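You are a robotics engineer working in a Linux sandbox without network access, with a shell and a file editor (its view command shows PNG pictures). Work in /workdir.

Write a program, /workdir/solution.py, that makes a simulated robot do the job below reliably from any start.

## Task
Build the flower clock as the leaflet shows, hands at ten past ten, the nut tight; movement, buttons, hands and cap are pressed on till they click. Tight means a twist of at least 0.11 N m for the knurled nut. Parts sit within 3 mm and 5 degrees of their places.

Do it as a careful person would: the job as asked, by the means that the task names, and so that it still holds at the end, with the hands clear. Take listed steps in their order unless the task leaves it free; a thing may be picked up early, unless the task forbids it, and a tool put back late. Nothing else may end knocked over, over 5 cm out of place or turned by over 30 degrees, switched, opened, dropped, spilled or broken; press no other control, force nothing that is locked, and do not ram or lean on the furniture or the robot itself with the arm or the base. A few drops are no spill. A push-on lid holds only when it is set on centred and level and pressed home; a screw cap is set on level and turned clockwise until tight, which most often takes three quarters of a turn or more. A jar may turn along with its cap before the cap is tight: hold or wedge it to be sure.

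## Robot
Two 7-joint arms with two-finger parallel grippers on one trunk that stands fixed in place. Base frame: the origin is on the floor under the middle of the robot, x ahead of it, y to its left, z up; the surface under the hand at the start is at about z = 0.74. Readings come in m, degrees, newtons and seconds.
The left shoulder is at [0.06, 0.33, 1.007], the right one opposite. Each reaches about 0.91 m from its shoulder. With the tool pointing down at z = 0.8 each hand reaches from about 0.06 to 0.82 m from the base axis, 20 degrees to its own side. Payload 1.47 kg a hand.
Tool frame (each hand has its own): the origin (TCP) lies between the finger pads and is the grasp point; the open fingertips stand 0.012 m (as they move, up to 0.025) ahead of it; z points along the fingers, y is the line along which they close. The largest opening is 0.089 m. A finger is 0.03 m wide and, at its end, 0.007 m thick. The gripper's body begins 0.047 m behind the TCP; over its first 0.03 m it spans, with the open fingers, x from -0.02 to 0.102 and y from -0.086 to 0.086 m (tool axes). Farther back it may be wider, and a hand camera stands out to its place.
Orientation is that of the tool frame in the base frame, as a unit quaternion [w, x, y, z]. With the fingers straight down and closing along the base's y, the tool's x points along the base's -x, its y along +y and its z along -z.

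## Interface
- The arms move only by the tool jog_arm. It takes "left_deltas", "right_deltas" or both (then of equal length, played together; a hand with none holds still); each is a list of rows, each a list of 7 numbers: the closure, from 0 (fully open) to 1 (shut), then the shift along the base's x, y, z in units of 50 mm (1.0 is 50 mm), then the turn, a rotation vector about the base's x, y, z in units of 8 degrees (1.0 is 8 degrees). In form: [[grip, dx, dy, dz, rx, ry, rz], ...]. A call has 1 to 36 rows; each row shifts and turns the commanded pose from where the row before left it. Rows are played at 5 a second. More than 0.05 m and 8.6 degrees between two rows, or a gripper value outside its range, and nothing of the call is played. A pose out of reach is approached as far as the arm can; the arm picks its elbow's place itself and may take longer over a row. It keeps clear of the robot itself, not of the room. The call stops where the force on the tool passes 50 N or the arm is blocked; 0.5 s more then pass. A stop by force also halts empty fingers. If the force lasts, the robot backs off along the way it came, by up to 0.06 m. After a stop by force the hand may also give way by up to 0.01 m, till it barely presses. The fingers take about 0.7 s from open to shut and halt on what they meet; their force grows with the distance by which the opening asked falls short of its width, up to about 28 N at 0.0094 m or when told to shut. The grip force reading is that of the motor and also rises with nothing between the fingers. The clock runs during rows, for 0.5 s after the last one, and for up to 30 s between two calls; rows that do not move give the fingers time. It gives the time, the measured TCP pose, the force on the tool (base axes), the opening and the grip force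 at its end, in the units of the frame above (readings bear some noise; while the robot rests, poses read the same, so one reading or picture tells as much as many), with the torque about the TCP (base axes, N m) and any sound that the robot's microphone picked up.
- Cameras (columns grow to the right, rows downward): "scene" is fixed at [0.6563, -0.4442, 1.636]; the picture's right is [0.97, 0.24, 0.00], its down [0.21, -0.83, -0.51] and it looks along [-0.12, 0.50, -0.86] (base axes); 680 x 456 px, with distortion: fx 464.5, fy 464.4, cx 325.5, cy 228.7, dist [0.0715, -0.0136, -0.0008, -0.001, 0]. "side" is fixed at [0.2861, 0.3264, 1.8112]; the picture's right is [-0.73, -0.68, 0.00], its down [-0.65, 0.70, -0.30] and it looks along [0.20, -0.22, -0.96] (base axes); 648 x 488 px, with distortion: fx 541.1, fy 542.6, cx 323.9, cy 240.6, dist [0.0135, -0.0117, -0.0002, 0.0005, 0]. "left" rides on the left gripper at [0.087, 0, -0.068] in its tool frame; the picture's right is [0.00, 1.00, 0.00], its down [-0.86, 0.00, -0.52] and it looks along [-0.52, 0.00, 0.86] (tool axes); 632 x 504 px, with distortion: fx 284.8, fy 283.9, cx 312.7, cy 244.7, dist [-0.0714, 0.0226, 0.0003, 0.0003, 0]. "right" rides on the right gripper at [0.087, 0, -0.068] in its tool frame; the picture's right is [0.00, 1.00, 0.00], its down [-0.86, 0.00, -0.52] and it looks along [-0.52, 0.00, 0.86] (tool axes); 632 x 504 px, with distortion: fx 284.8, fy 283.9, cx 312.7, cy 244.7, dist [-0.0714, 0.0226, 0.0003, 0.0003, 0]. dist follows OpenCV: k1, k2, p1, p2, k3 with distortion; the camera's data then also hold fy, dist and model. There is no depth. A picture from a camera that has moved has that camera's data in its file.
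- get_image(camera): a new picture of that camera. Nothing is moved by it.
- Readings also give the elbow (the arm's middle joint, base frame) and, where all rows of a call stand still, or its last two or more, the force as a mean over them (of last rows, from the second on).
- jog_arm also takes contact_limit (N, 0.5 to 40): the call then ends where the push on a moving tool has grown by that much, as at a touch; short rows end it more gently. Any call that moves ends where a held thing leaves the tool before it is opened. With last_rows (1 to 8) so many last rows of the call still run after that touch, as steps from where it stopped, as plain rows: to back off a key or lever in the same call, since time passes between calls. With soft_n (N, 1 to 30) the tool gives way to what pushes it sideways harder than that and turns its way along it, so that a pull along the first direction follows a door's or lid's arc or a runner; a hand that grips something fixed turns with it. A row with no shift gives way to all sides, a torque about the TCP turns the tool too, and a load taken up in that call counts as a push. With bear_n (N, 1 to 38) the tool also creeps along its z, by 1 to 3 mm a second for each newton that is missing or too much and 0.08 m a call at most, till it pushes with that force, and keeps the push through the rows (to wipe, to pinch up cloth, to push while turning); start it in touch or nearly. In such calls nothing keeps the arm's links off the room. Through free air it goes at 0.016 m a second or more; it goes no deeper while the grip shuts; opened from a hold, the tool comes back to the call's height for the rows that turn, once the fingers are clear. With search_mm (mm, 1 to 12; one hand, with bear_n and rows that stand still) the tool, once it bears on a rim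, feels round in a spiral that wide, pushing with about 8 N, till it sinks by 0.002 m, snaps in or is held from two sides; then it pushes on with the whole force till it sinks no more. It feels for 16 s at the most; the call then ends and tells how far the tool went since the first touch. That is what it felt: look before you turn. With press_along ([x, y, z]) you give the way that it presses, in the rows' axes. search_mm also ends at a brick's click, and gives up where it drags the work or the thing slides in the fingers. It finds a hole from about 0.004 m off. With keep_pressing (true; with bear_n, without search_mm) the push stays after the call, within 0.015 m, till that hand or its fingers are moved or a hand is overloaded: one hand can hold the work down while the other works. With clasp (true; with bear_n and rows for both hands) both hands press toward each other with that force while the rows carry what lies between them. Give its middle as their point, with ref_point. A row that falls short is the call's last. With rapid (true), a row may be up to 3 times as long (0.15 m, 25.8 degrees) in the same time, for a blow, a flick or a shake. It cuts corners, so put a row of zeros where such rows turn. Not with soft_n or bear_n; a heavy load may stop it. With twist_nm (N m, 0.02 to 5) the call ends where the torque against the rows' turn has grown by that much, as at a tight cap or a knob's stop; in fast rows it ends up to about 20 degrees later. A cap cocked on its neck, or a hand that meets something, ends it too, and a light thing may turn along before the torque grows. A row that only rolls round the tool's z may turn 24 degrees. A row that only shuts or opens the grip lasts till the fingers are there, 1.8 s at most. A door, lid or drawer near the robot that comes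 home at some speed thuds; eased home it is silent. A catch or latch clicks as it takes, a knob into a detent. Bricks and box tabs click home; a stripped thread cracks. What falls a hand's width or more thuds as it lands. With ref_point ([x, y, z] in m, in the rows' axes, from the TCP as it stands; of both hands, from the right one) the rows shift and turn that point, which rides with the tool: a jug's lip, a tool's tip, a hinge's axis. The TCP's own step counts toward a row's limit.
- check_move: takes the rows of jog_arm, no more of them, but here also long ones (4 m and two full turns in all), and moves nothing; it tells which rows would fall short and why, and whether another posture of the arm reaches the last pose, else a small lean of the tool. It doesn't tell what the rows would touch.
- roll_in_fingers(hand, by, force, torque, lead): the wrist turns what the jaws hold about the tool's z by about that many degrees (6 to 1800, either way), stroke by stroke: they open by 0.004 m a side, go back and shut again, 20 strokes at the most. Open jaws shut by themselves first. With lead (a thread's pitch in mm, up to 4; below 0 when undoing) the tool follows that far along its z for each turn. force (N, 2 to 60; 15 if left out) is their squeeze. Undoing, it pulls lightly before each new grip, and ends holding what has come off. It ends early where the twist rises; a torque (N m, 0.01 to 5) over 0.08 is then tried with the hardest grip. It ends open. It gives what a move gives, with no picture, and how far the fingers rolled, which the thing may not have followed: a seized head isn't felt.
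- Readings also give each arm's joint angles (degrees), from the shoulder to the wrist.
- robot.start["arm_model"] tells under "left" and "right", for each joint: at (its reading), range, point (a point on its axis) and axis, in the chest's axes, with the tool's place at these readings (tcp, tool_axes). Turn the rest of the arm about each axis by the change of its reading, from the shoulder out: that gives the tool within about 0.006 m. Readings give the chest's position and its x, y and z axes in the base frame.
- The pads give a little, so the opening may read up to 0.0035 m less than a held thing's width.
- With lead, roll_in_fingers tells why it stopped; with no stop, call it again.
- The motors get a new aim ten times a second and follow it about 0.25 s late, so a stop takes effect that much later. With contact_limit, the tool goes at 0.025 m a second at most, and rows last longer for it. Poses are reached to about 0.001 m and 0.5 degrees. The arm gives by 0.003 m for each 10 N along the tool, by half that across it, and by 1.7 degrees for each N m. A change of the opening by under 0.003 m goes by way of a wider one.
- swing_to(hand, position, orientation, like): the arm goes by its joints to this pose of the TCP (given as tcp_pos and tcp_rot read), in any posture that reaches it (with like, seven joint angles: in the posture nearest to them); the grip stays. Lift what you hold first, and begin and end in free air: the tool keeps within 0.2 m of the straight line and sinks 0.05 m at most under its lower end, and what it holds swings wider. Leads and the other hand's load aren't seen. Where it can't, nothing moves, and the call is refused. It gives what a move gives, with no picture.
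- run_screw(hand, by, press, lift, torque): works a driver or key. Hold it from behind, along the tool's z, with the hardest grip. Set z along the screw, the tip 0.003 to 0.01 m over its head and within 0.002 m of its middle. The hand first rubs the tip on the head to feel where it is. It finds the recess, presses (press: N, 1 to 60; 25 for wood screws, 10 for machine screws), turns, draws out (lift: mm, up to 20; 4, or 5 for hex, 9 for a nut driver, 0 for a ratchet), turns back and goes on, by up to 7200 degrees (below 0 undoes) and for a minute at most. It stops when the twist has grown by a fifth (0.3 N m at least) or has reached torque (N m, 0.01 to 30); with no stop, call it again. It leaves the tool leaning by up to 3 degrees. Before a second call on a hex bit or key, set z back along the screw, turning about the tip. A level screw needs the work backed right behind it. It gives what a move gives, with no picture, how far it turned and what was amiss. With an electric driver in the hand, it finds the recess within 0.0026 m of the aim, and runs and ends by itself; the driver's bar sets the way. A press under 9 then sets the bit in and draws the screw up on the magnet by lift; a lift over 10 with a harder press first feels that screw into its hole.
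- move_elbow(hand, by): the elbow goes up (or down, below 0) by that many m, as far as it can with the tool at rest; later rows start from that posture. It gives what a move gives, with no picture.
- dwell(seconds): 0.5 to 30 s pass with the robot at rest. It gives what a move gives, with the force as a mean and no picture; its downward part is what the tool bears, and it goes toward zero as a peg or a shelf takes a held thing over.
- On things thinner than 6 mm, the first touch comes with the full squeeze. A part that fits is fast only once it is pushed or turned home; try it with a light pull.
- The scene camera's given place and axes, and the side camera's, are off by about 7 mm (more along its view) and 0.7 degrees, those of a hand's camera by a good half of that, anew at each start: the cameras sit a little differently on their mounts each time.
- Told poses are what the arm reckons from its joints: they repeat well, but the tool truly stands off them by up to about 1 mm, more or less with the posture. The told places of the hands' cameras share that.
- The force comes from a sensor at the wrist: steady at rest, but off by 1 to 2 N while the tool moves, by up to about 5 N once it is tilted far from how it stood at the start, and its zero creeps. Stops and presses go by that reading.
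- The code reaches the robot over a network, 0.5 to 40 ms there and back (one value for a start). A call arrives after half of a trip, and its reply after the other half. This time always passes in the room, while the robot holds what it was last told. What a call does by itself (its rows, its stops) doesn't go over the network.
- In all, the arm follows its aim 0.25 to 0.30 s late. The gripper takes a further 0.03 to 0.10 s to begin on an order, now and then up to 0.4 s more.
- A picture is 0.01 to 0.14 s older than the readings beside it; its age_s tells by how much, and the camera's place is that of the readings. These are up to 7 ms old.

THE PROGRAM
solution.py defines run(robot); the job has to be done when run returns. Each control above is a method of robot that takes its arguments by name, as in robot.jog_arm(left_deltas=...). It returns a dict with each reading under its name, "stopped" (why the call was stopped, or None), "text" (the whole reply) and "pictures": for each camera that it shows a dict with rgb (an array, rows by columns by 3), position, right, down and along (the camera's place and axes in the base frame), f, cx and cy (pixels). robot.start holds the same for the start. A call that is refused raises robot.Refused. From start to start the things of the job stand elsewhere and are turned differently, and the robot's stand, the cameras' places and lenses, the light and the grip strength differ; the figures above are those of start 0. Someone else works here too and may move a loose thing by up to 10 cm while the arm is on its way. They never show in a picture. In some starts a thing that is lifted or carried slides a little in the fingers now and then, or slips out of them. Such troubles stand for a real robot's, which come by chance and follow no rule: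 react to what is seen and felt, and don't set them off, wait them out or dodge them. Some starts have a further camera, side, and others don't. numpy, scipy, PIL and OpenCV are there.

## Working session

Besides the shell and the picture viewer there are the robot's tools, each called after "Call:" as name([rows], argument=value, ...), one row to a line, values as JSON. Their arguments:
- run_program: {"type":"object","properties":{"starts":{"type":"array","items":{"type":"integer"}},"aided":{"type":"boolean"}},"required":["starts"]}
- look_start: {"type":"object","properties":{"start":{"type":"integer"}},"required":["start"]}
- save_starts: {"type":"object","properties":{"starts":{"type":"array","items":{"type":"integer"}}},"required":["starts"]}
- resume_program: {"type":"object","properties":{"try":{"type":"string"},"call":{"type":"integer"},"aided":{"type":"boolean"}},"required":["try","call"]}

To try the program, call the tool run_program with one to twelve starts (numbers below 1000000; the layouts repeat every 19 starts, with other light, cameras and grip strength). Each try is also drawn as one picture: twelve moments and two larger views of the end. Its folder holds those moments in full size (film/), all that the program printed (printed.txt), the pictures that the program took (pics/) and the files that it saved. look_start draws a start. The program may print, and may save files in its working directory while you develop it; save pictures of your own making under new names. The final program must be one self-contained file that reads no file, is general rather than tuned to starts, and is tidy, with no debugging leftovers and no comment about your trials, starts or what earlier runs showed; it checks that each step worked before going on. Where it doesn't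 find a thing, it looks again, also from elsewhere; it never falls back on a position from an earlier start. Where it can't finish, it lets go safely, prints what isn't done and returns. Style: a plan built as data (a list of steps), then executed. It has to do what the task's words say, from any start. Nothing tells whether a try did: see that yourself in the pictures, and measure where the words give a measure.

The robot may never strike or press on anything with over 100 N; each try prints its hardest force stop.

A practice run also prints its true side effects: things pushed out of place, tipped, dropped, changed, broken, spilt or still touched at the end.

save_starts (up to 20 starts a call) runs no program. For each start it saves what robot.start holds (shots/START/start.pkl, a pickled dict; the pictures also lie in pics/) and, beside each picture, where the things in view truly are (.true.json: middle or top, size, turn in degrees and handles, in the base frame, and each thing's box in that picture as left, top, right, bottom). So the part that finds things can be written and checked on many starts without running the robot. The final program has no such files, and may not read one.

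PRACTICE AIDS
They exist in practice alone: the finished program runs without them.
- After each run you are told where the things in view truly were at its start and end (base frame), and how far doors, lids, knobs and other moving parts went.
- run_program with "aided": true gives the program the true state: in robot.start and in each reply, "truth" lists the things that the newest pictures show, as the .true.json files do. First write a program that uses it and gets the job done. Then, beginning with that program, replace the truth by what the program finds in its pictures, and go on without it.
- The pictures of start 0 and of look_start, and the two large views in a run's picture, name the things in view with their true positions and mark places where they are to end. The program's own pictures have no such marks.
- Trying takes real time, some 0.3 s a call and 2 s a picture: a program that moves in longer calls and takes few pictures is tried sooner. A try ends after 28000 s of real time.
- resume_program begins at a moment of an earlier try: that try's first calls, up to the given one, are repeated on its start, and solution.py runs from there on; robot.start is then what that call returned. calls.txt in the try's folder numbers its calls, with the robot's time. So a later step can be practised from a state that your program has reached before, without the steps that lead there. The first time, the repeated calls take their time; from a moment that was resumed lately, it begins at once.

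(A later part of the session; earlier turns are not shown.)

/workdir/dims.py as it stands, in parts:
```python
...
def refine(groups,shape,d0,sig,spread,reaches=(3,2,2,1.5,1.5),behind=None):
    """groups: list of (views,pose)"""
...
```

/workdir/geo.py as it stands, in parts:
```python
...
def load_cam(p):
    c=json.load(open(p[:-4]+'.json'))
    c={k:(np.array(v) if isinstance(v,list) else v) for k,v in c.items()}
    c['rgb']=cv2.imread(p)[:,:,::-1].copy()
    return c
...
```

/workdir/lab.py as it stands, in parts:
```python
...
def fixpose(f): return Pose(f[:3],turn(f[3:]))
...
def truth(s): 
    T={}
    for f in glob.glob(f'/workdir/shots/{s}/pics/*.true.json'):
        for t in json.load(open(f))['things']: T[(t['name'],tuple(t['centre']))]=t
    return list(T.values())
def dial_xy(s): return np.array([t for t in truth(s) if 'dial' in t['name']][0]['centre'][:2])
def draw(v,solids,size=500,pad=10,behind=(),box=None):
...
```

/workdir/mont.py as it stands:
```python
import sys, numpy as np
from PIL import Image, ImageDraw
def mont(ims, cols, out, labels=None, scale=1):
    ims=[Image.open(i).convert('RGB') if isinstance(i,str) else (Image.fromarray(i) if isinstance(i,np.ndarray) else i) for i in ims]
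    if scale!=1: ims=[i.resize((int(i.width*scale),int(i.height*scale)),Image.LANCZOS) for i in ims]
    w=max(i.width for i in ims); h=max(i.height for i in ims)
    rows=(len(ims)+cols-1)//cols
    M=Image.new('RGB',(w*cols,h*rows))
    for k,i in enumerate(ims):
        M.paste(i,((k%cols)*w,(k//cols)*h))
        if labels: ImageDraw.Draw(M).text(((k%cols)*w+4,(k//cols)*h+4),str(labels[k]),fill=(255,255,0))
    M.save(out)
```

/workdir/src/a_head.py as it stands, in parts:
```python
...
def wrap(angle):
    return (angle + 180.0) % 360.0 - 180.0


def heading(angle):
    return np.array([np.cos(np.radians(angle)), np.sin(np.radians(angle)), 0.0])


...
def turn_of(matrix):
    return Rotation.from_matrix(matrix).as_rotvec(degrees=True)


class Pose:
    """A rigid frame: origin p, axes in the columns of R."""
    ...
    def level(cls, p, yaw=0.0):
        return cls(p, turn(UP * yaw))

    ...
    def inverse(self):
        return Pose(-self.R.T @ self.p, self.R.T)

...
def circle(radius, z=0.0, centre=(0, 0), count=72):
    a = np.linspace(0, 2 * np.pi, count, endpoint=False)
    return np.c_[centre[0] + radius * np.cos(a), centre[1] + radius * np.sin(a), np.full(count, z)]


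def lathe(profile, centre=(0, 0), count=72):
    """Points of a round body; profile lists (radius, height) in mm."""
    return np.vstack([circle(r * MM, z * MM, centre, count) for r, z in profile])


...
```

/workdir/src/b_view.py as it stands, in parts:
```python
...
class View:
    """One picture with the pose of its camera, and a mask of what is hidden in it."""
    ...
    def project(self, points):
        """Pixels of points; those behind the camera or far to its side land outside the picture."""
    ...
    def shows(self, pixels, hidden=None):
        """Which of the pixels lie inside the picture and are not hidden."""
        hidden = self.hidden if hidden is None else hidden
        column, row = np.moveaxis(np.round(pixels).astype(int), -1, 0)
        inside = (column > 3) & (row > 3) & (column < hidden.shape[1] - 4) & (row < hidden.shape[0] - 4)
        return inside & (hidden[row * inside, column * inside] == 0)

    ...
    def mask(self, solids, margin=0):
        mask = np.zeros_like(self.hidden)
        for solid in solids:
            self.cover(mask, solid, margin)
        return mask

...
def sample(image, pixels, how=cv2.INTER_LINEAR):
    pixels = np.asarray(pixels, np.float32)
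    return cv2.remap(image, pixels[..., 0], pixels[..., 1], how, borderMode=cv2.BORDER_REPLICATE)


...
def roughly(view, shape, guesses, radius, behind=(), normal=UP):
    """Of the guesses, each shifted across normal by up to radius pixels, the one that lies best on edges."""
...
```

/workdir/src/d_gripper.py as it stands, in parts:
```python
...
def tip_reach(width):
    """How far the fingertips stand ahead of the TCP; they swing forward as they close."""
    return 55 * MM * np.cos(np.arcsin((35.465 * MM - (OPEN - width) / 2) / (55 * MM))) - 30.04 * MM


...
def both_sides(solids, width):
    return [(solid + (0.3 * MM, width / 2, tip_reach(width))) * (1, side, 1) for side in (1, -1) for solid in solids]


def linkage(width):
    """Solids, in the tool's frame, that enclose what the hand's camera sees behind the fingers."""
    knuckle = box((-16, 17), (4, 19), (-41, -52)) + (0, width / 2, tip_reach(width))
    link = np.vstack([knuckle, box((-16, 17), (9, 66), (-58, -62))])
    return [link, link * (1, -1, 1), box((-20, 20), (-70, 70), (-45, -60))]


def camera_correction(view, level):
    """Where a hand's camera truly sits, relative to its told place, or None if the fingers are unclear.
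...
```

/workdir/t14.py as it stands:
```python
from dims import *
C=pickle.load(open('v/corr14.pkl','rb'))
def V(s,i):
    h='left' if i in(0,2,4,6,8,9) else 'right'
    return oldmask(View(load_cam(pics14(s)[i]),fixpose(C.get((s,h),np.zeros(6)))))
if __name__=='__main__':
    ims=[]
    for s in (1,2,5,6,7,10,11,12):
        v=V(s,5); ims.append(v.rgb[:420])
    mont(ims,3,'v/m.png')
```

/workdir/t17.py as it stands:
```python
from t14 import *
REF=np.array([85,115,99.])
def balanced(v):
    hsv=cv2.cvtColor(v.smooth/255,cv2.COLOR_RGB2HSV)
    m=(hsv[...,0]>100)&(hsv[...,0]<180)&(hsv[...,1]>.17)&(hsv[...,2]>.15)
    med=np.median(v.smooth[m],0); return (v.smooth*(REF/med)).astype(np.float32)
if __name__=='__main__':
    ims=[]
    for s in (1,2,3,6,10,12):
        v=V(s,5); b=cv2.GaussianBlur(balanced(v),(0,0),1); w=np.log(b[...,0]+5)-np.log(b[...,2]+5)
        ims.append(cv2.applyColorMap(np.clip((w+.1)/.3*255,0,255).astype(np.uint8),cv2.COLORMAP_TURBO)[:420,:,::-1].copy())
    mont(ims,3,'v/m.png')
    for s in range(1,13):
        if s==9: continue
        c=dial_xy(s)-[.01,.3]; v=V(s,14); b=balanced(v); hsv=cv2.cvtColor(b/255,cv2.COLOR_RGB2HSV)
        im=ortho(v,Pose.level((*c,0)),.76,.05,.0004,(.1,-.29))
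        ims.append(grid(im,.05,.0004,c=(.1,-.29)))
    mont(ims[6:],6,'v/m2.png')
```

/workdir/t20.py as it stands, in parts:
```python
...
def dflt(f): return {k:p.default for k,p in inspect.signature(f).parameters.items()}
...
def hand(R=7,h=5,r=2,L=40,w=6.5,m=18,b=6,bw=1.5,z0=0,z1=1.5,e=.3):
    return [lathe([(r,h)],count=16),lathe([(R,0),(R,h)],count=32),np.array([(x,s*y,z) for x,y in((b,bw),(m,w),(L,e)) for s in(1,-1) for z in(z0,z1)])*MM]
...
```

View /workdir/v/m.png

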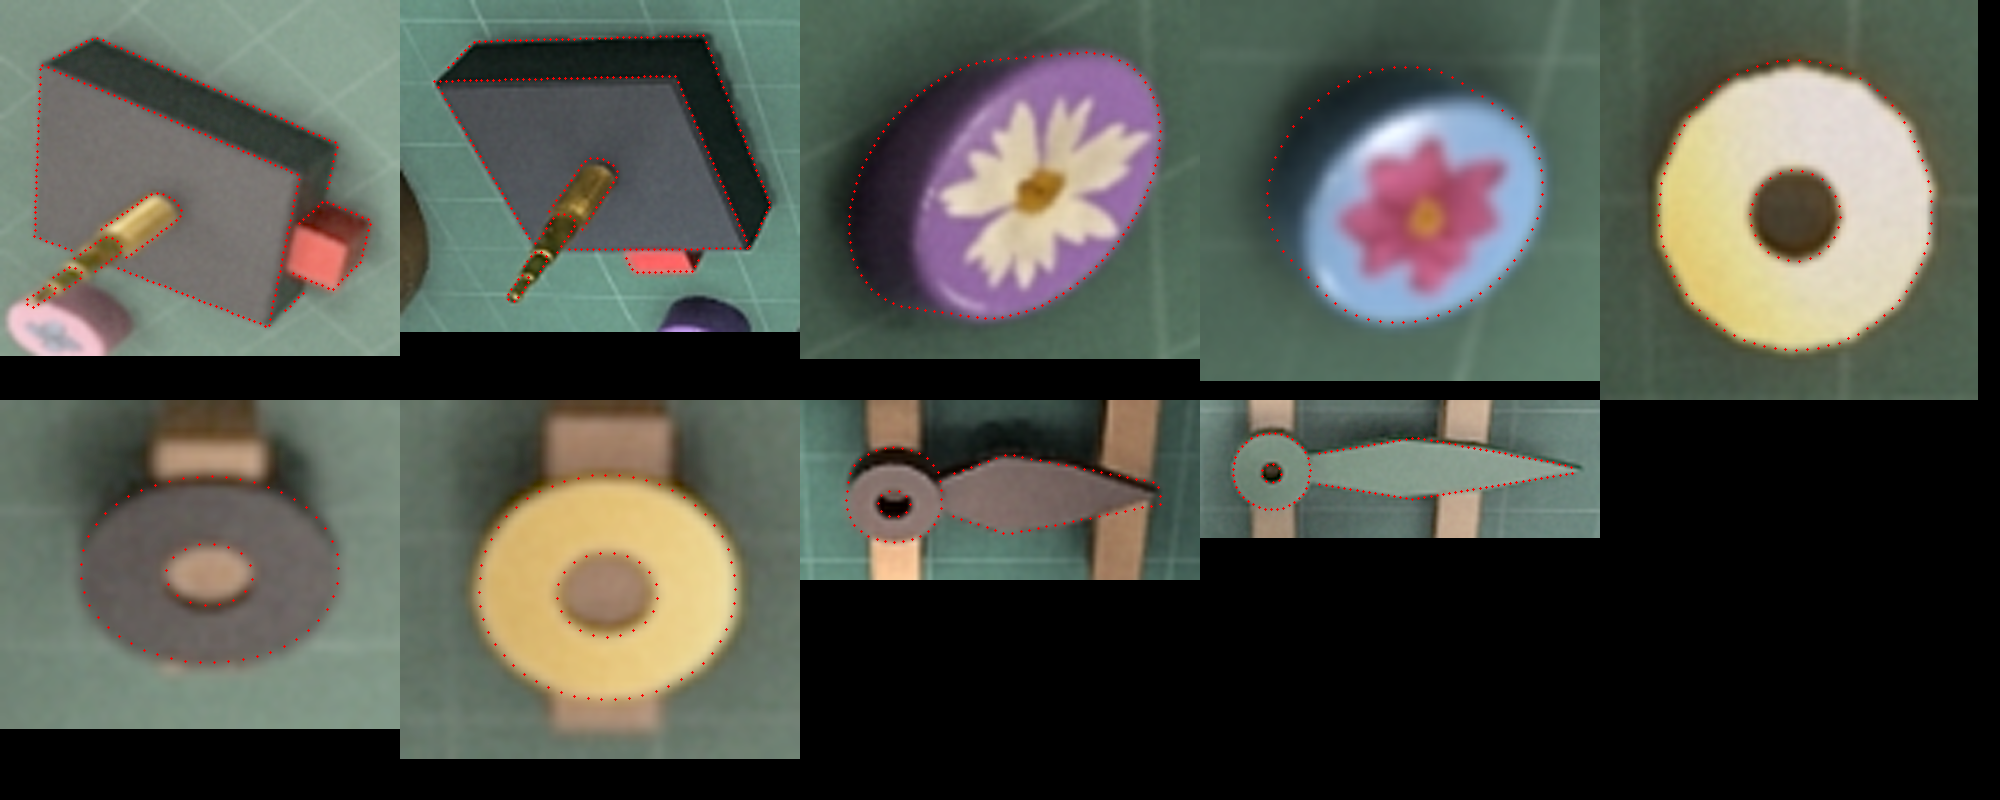

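```bash
cd /workdir && cat > t23.py <<'E'
from lab import *
def cr(p,b,k): im=load_cam(p)['rgb'][b[1]:b[3],b[0]:b[2]]; return cv2.resize((255*(im/255.)**.7).astype(np.uint8),None,fx=k,fy=k,interpolation=cv2.INTER_CUBIC)
F=[f'runs/012_start0/pics/{n}_right.png' for n in (278,280,287,289,296,302,304,310,313,319)]+[f'runs/013_start0/pics/{n}_right.png' for n in (334,341,343)]+[f'runs/011_start0/pics/{n}_right.png' for n in (198,203)]
mont([cr(f,(250,190,380,360),3) for f in F],5,'v/m.png',labels=[f[-13:-10] for f in F])
E
python t23.py
```

```text
(no output)
```

View /workdir/v/m.png

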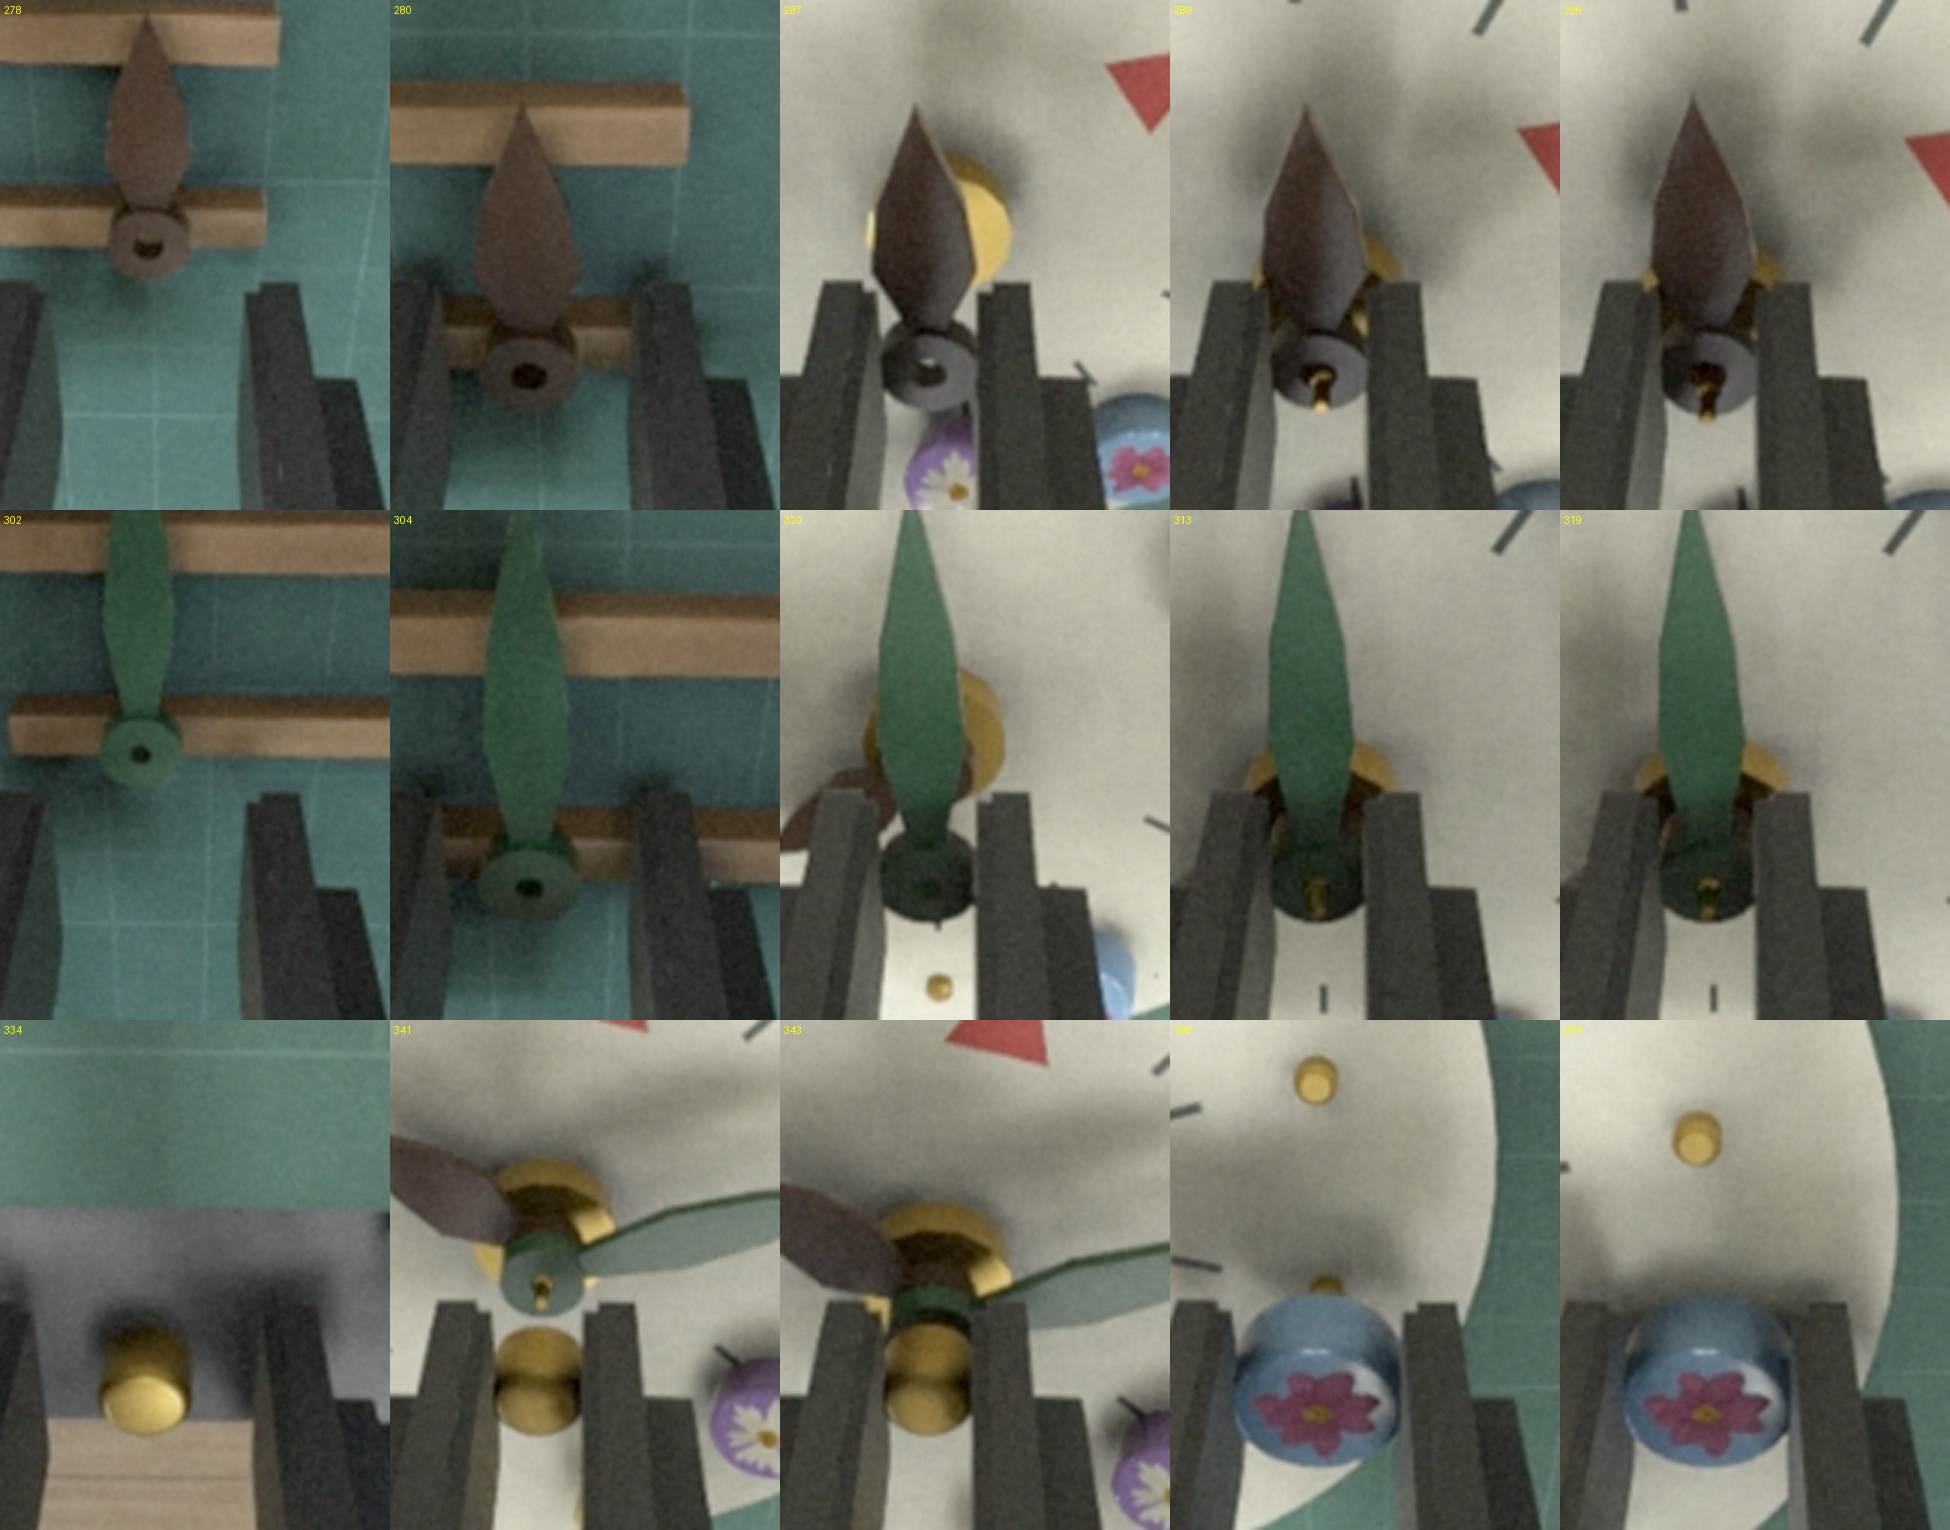

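```bash
cd /workdir && cat > t24.py <<'E'
from t20 import *
def mk(f,w,k=Pose(),m=2):
    v=View(load_cam(f),k); v.tool=v.told*CAMERA_MOUNT.inverse(); v.width=w
    v.hidden=v.mask([v.tool(x) for x in both_sides(FINGER,w)+linkage(w)],m); return v
if __name__=='__main__':
  K={}
  for f in sorted(glob.glob('runs/00[234]_start0/pics/*t.png')):
    if '/000_' in f: continue
    h='left' if 'left' in f else 'right'
    for shape,c,z,y in((DIAL,dial_xy(0),.7795,35),(CASE,dial_xy(0)-[.01,.3],.749,0)):
        v=mk(f,.0888,m=14)
        if np.linalg.norm(v.tool.p-[*c,z])>.16: continue
        g,sc=roughly(v,shape,[Pose.level((*c,z+dz),y) for dz in (-.006,-.002,.002,.006)],25)
        ft=Fit([v],shape,g,[.005]*3+[1,1,2],reaches=(8,6,4,3,2,1.5))
        k=camera_correction(v,ft.pose) if ft.support>.7 else None
        if k: print(f,ft.count,(k.p*1000).round(1),turn_of(k.R).round(2)); K.setdefault(h,[]).append(np.r_[k.p,turn_of(k.R)])
  print(np.load('v/x3.npy')[:6],np.load('v/x4.npy')[:6])
  pickle.dump({h:np.mean(x,0) for h,x in K.items()},open('v/corr0.pkl','wb'))
E
python t24.py
```

```text
runs/003_start0/pics/029_left.png 1043 [ 3.5 -3.3 -4.3] [ 0.24 -0.03  0.6 ]
runs/003_start0/pics/033_left.png 939 [ 3.  -3.5 -4.3] [0.15 0.17 0.5 ]
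runs/003_start0/pics/042_left.png 617 [ 3.1 -3.5 -4.3] [0.15 0.12 0.52]
runs/003_start0/pics/047_left.png 581 [ 2.  -3.7 -4.4] [0.07 0.48 0.25]
runs/003_start0/pics/052_left.png 110 [ 5.6 -3.2 -3.8] [ 0.28 -0.89  0.64]
runs/003_start0/pics/061_left.png 1069 [ 2.5 -3.5 -4.3] [0.13 0.38 0.44]
[ 0.0031 -0.0034 -0.0049  0.112   0.2261  0.4103] [ 0.0056 -0.0014  0.0038 -0.0524  0.0741 -0.4371]
```

```bash
cd /workdir && cat > t25.py <<'E'
from t24 import *
K=fixpose(np.load('v/x4.npy')[:6]); pickle.dump({'left':np.load('v/x3.npy')[:6],'right':np.load('v/x4.npy')[:6]},open('v/corr0.pkl','wb'))
c=dial_xy(0)-[.01,.3]
R=lambda n,w,r='012':mk(f'runs/{r}_start0/pics/{n}_right.png',w,K)
def hand2(R=7,h=5,r=2,L=40,w=6.5,m=18,b=6.5,bw=1.5,z0=0,z1=3,e=.1):
    return hand(R,h,r,L,w,m,b,bw,z0,z1,e)
ims=[]
for x,d0,vs in((.07,dict(L=40,w=6.5,m=18,r=2.5),[R(278,.03),R(280,.03),R(274,.03)]),(.12,dict(L=57,w=5.5,m=26,r=1.7),[R(302,.03),R(304,.03),R(274,.03)])):
    d0={**dflt(hand2),**d0}; G=[]
    g,sc=roughly(vs[0],hand2(**d0),[Pose.level((c[0]+x,c[1]-.275,.757),y) for y in(-93,-90,-87)],25); G.append((vs,Fit(vs,hand2(**d0),g,sp).pose)); print(g.p,sc)
    for s in (1,3,6,8,10,11):
        cc=dial_xy(s)-[.01,.3]; G.append(([VV(s,14)],Pose.level((cc[0]+x,cc[1]-.275,.757),-90))); G[-1]=(G[-1][0],roughly(G[-1][0][0],hand2(**d0),[G[-1][1]],5)[0])
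    d,P=refine(G,hand2,d0,dict(R=.5,h=.5,r=.5,L=1,w=1,m=3,bw=1,z0=1,z1=1),sp)
    ims+=[draw(v,[P[0](q) for q in hand2(**d)],450) for v in vs]
def cap(R=6.4,h=9.5,f=2): return [lathe([(R,0),(R,h-f),(R-.3*f,h-.3*f),(R-f,h)],count=32)]
def but2(R=11.8,h=10,f=1,Rt=11.2,ht=9.6): return [lathe([(Rt,ht)],count=36),lathe([(R,0),(R,h-f),(R-.3*f,h-.3*f),(R-f,h)],count=36)]
for f,vs in((cap,[R(341,.0128,'013'),R(343,.0128,'013')]),(but,[R(n,.0235,'011') for n in(198,203,216,223,237,257)])):
    G=[]
    for v in vs:
        v.hidden[:]=0; g,sc=roughly(v,f(),[Pose.level(v.tool.p-UP*(tip_reach(v.width)+.0035))],12); G.append(([v],g))
    d,P=refine(G,f,dflt(f),dict(R=.5,h=.5,f=1,f0=.3),sp); ims+=[draw(G[k][0][0],[P[k](q) for q in f(**d)],450) for k in(0,1)]
    print([ (G[k][0][0].tool.inverse()(P[k].p)*1000).round(1) for k in range(len(G))])
mont(ims,5,'v/m.png')
E
python t25.py
```

```text
[ 0.611  -0.1544  0.757 ] 0.36913391947746277Traceback (most recent call last):
  File "/workdir/t25.py", line 13, in <module>
    d,P=refine(G,hand2,d0,dict(R=.5,h=.5,r=.5,L=1,w=1,m=3,bw=1,z0=1,z1=1),sp)
        ~~~~~~^^^^^^^^^^^^^^^^^^^^^^^^^^^^^^^^^^^^^^^^^^^^^^^^^^^^^^^^^^^^^^^
  File "/workdir/dims.py", line 26, in refine
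    dist,con,br=v.edges(uv,n,reach)
                ~~~~~~~^^^^^^^^^^^^
  File "/workdir/src/b_view.py", line 85, in edges
    profile = sample(self.smooth, pixels[:, None] + normals[:, None] * t[:, None], cv2.INTER_CUBIC)
  File "/workdir/src/b_view.py", line 116, in sample
    return cv2.remap(image, pixels[..., 0], pixels[..., 1], how, borderMode=cv2.BORDER_REPLICATE)
           ~~~~~~~~~^^^^^^^^^^^^^^^^^^^^^^^^^^^^^^^^^^^^^^^^^^^^^^^^^^^^^^^^^^^^^^^^^^^^^^^^^^^^^
cv2.error: OpenCV(4.12.0) /io/opencv/modules/imgproc/src/imgwarp.cpp:1703: error: (-215:Assertion failed) !_map1.empty() in function 'remap'
```

View /workdir/v/m.png

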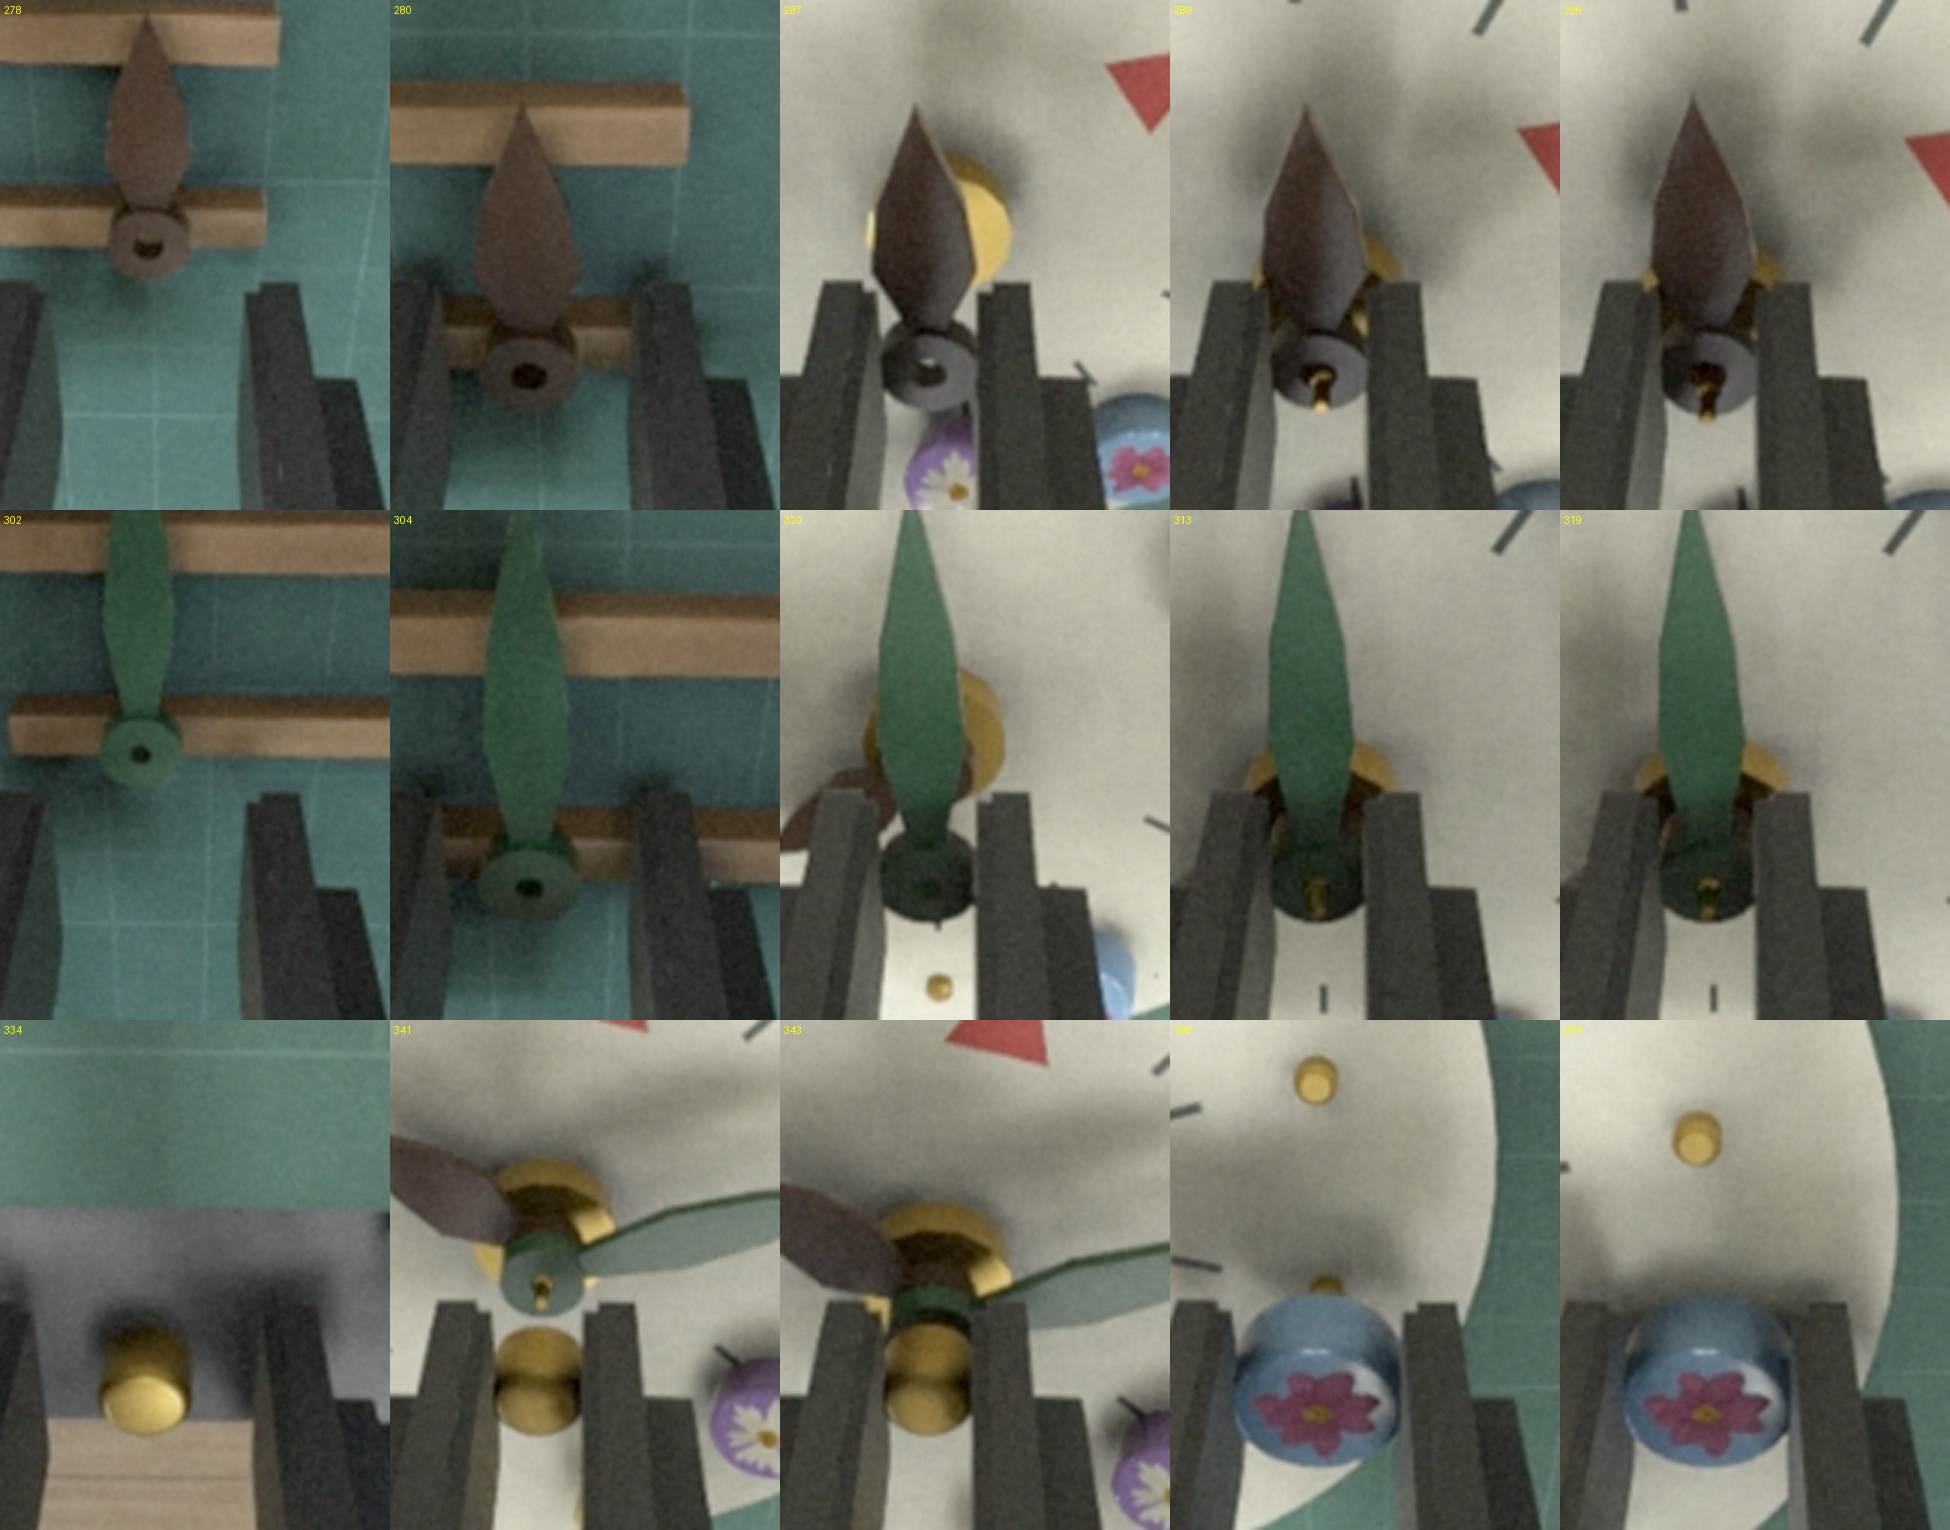

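```bash
cd /workdir && sed -i 's/                dist,con,br=v.edges(uv,n,reach)/                if len(uv)==0: continue\n                dist,con,br=v.edges(uv,n,reach)/' dims.py && sed -i 's/,R(274,.03)//' t25.py && rm v/m.png && python t25.py
```

```text
[ 0.611  -0.1544  0.757 ] 0.36913391947746277
med 0.28 bloom [ 0.05  0.   -0.13 -0.03 -0.09  0.01 -0.05]
R=7.06±0.05, h=4.66±0.18, r=2.49±0.06, L=42.26±0.23, w=7.14±0.10, m=17.75±0.20, bw=2.55±0.17, z0=1.95±0.24, z1=3.07±0.22
[ 0.6634 -0.155   0.757 ] 0.38259387016296387
med 0.226 bloom [ 0.04  0.   -0.08 -0.02 -0.06  0.03 -0.05]
R=7.03±0.04, h=4.78±0.21, r=1.82±0.05, L=57.62±0.37, w=6.29±0.07, m=27.08±0.25, bw=2.81±0.08, z0=1.78±0.26, z1=3.05±0.31
med 0.127 bloom [0.26 0.31]
R=6.22±0.06, h=9.71±0.30, f=0.63±0.48
[array([ 0.5,  0.2, 28.4]), array([ 0.4,  0.1, 28.4])]
med 0.249 bloom [0.24 0.22 0.17 0.37 0.22 0.21]
R=11.88±0.06, h=10.65±0.27, f=1.28±0.31, f0=0.07±0.26
[array([ 0.6,  0.5, 28.2]), array([ 0.3,  0.3, 28.4]), array([ 0.1,  0.2, 28.5]), array([ 0. ,  0.3, 28.4]), array([ 0.6,  0.3, 28.4]), array([ 0.4,  0.4, 28.4])]
```

View /workdir/v/m.png

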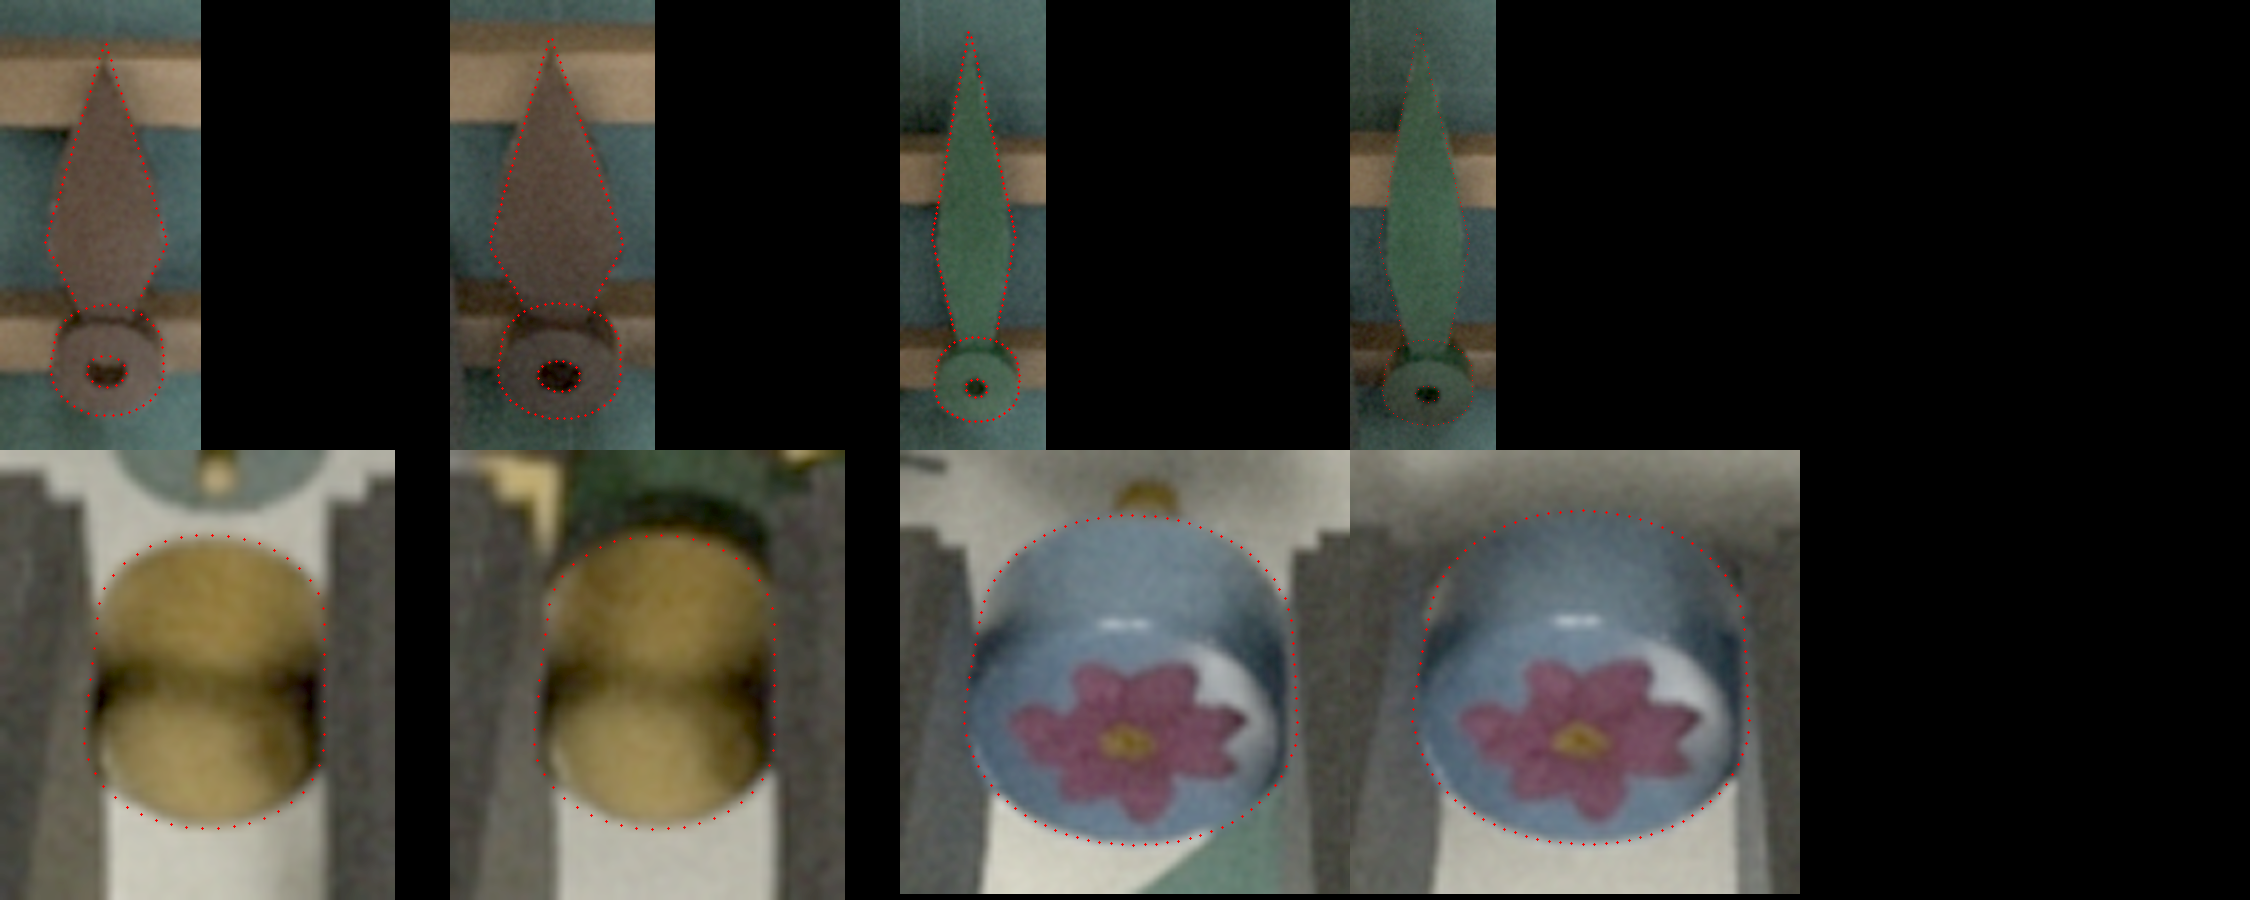

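```bash
cd /workdir
cat > t26.py <<'E'
from t24 import *
from t17 import balanced
def hand3(R=7,h=5,r=2,L=40,w=6.5,m=16,w2=6,m2=23,bw=2.5,z=3):
    return [lathe([(r,h)],count=16),lathe([(R,h)],count=32),np.array([(x,s*y,z) for x,y in((7,bw),(m,w),(m2,w2),(L,0)) for s in(1,-1)])*MM,lathe([(R,0),(R,h)],count=32)]
K=fixpose(np.load('v/x4.npy')[:6]); c=dial_xy(0)-[.01,.3]; R=lambda n,w,r='012':mk(f'runs/{r}_start0/pics/{n}_right.png',w,K)
for x,d0,vs in((.07,dict(L=41,r=2.5),[R(278,.03),R(280,.03)]),(.12,dict(L=57,w=5.8,w2=5.5,m=22,m2=32,r=1.7),[R(302,.03),R(304,.03)])):
    d0={**dflt(hand3),**d0}; G=[]
    g,sc=roughly(vs[0],hand3(**d0),[Pose.level((c[0]+x,c[1]-.275,.757),y) for y in(-93,-90,-87)],25); G.append((vs,Fit(vs,hand3(**d0),g,sp).pose))
    for s in (1,3,6,8,10,11):
        cc=dial_xy(s)-[.01,.3]; G.append(([VV(s,14)],roughly(VV(s,14),hand3(**d0),[Pose.level((cc[0]+x,cc[1]-.275,.757),-90)],5)[0]))
    refine(G,hand3,d0,dict(R=.5,h=.5,r=.5,L=1,w=1,m=3,w2=1,m2=3,bw=1,z=1),sp)
S={}
def add(n,v,b,P):
    uv=v.project(P); ok=v.shows(uv)
    if ok.sum(): S.setdefault(n,[]).append(sample(b,uv[ok][None])[0])
for s in range(1,13):
    T=truth(s); D=dial_xy(s); c=D-[.01,.3]
    for i in range(15):
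        if s==9 and i not in(0,2,4,6,8,9): continue
        v=VV(s,i); b=balanced(v); A=lambda n,P:add(n,v,b,P) if np.linalg.norm(P.mean(0)-v.camera.p)<.42 else 0
        for t in T:
            p=np.array(t['centre']); n=t['name'].split()[0]
            if t.get('tilt',0)>3 or np.linalg.norm(p-v.camera.p)>.36: continue
            if 'button' in t['name']:
                g=roughly(v,but(),[Pose.level(p-UP*.005)],3)[0].p; A(n,g+circle(.0103,.01,count=12)); A(n+'F',g+circle(.005,.01,count=12))
            elif n=='rubber': A(n,p+circle(.009,.001,count=12))
            elif n in('brass','knurled'): A('brass',p+circle(.008,.001 if n=='brass' else .004,count=12))
            elif 'dial' in t['name']: A('dial',circle(.085,.7795,D,24)); A('red',circle(.002,.7795,D+.044*heading(35)[:2],6))
            else: q=Pose.level(p-UP*.025-heading(t['yaw']+90)*.006,t['yaw']+90); A('mov',q(circle(.02,.014,count=12))); A('tab',q(circle(.002,.0115,(.035,0),4)))
        A('case',circle(.074,.774,c,24)); A('case',circle(.015,.757,c,12)); A('table',circle(.01,.74,(c[0]+.05,c[1]-.46),12)); A('mat',circle(.002,.749,(c[0]+.1,c[1]+.15),6))
        A('rail',np.array([(c[0]+.165,c[1]+y,.771) for y in np.arange(-.1,.1,.05)])); A('rack',np.array([(c[0]+x,c[1]-.31,.757) for x in(.055,.09,.1,.138)]))
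        A('hour',np.array([(c[0]+.07,c[1]-.275-y,.76) for y in(.012,.017,.022,.026)])); A('minute',np.array([(c[0]+.121,c[1]-.275-y,.76) for y in(.015,.02,.025,.03)]))
for n in S:
    X=np.vstack(S[n]); hsv=cv2.cvtColor((X[None]/255).astype(np.float32),cv2.COLOR_RGB2HSV)[0]; h0=np.degrees(np.angle(np.exp(1j*np.radians(hsv[:,0])).mean()))%360; hsv[:,0]=h0+wrap(hsv[:,0]-h0)
    print(n,*[np.percentile(hsv[:,k],[5,20,50,80,95]).round(2 if k else 0) for k in range(3)])
E
python t26.py | tr -s ' '
```

```text
med 0.154 bloom [-0. 0.05 -0.1 -0. -0.04 0.01 -0.02]
R=7.06±0.04, h=4.64±0.15, r=2.49±0.05, L=40.09±0.23, w=6.95±0.08, m=15.98±0.24, w2=5.63±0.14, m2=25.88±0.45, bw=2.95±0.12, z=2.18±0.17
med 0.134 bloom [ 0.14 0.02 -0.08 -0.01 -0.03 0.04 -0.03]
R=7.07±0.03, h=4.91±0.20, r=1.86±0.05, L=56.23±0.27, w=5.46±0.05, m=22.87±0.31, w2=4.36±0.09, m2=36.72±0.53, bw=2.60±0.06, z=2.64±0.22
mov [ 14. 26. 37. 56. 182.] [0.01 0.03 0.04 0.06 0.35] [0.2 0.25 0.29 0.33 0.47]
tab [2. 3. 3. 4. 5.] [0.42 0.56 0.66 0.72 0.75] [0.54 0.68 0.83 0.9 0.96]
purple [264. 271. 274. 277. 285.] [0.12 0.21 0.28 0.32 0.35] [0.54 0.64 0.72 0.8 0.88]
purpleF [-54. -7. 26. 40. 65.] [0.04 0.07 0.1 0.14 0.17] [0.73 0.81 0.89 0.96 1.04]
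yellow [34. 43. 47. 51. 59.] [0.21 0.33 0.44 0.53 0.6 ] [0.57 0.7 0.79 0.89 0.98]
yellowF [-8. 9. 20. 27. 31.] [0.27 0.31 0.38 0.44 0.49] [0.47 0.54 0.61 0.67 0.75]
pink [329. 338. 343. 345. 348.] [0.13 0.19 0.25 0.29 0.32] [0.68 0.78 0.87 0.94 1. ]
pinkF [222. 251. 296. 324. 335.] [0.1 0.11 0.13 0.18 0.23] [0.54 0.62 0.69 0.78 0.87]
dial [ 36. 40. 43. 54. 158.] [0.04 0.09 0.14 0.16 0.19] [0.62 0.75 0.9 0.99 1.08]
red [3. 3. 4. 4. 5.] [0.64 0.66 0.74 0.76 0.78] [0.42 0.54 0.61 0.72 0.79]
mat [146. 147. 148. 149. 150.] [0.26 0.27 0.27 0.28 0.28] [0.45 0.46 0.47 0.48 0.49]
table [ 21. 35. 47. 74. 126.] [0.01 0.02 0.02 0.03 0.04] [0.44 0.49 0.59 0.71 0.73]
rack [26. 27. 28. 29. 30.] [0.4 0.42 0.46 0.5 0.51] [0.57 0.65 0.71 0.77 0.82]
hour [16. 18. 19. 21. 22.] [0.17 0.21 0.29 0.37 0.42] [0.35 0.39 0.46 0.51 0.57]
minute [118. 121. 124. 126. 130.] [0.19 0.21 0.29 0.33 0.36] [0.36 0.4 0.44 0.49 0.52]
rubber [-90. 19. 32. 55. 198.] [0.01 0.03 0.05 0.08 0.12] [0.18 0.22 0.25 0.29 0.4 ]
brass [38. 40. 41. 44. 68.] [0.13 0.51 0.63 0.66 0.68] [0.48 0.62 0.73 0.89 1.08]
case [26. 27. 29. 30. 32.] [0.37 0.44 0.5 0.53 0.56] [0.38 0.54 0.66 0.76 0.85]
rail [36. 38. 40. 47. 55.] [0.24 0.27 0.31 0.33 0.35] [0.83 0.9 0.93 0.98 1.03]
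blue [198. 207. 211. 214. 227.] [0.14 0.22 0.3 0.33 0.36] [0.62 0.73 0.82 0.92 1.01]
blueF [300. 322. 331. 336. 340.] [0.22 0.32 0.41 0.47 0.5 ] [0.58 0.63 0.7 0.77 0.86]
```

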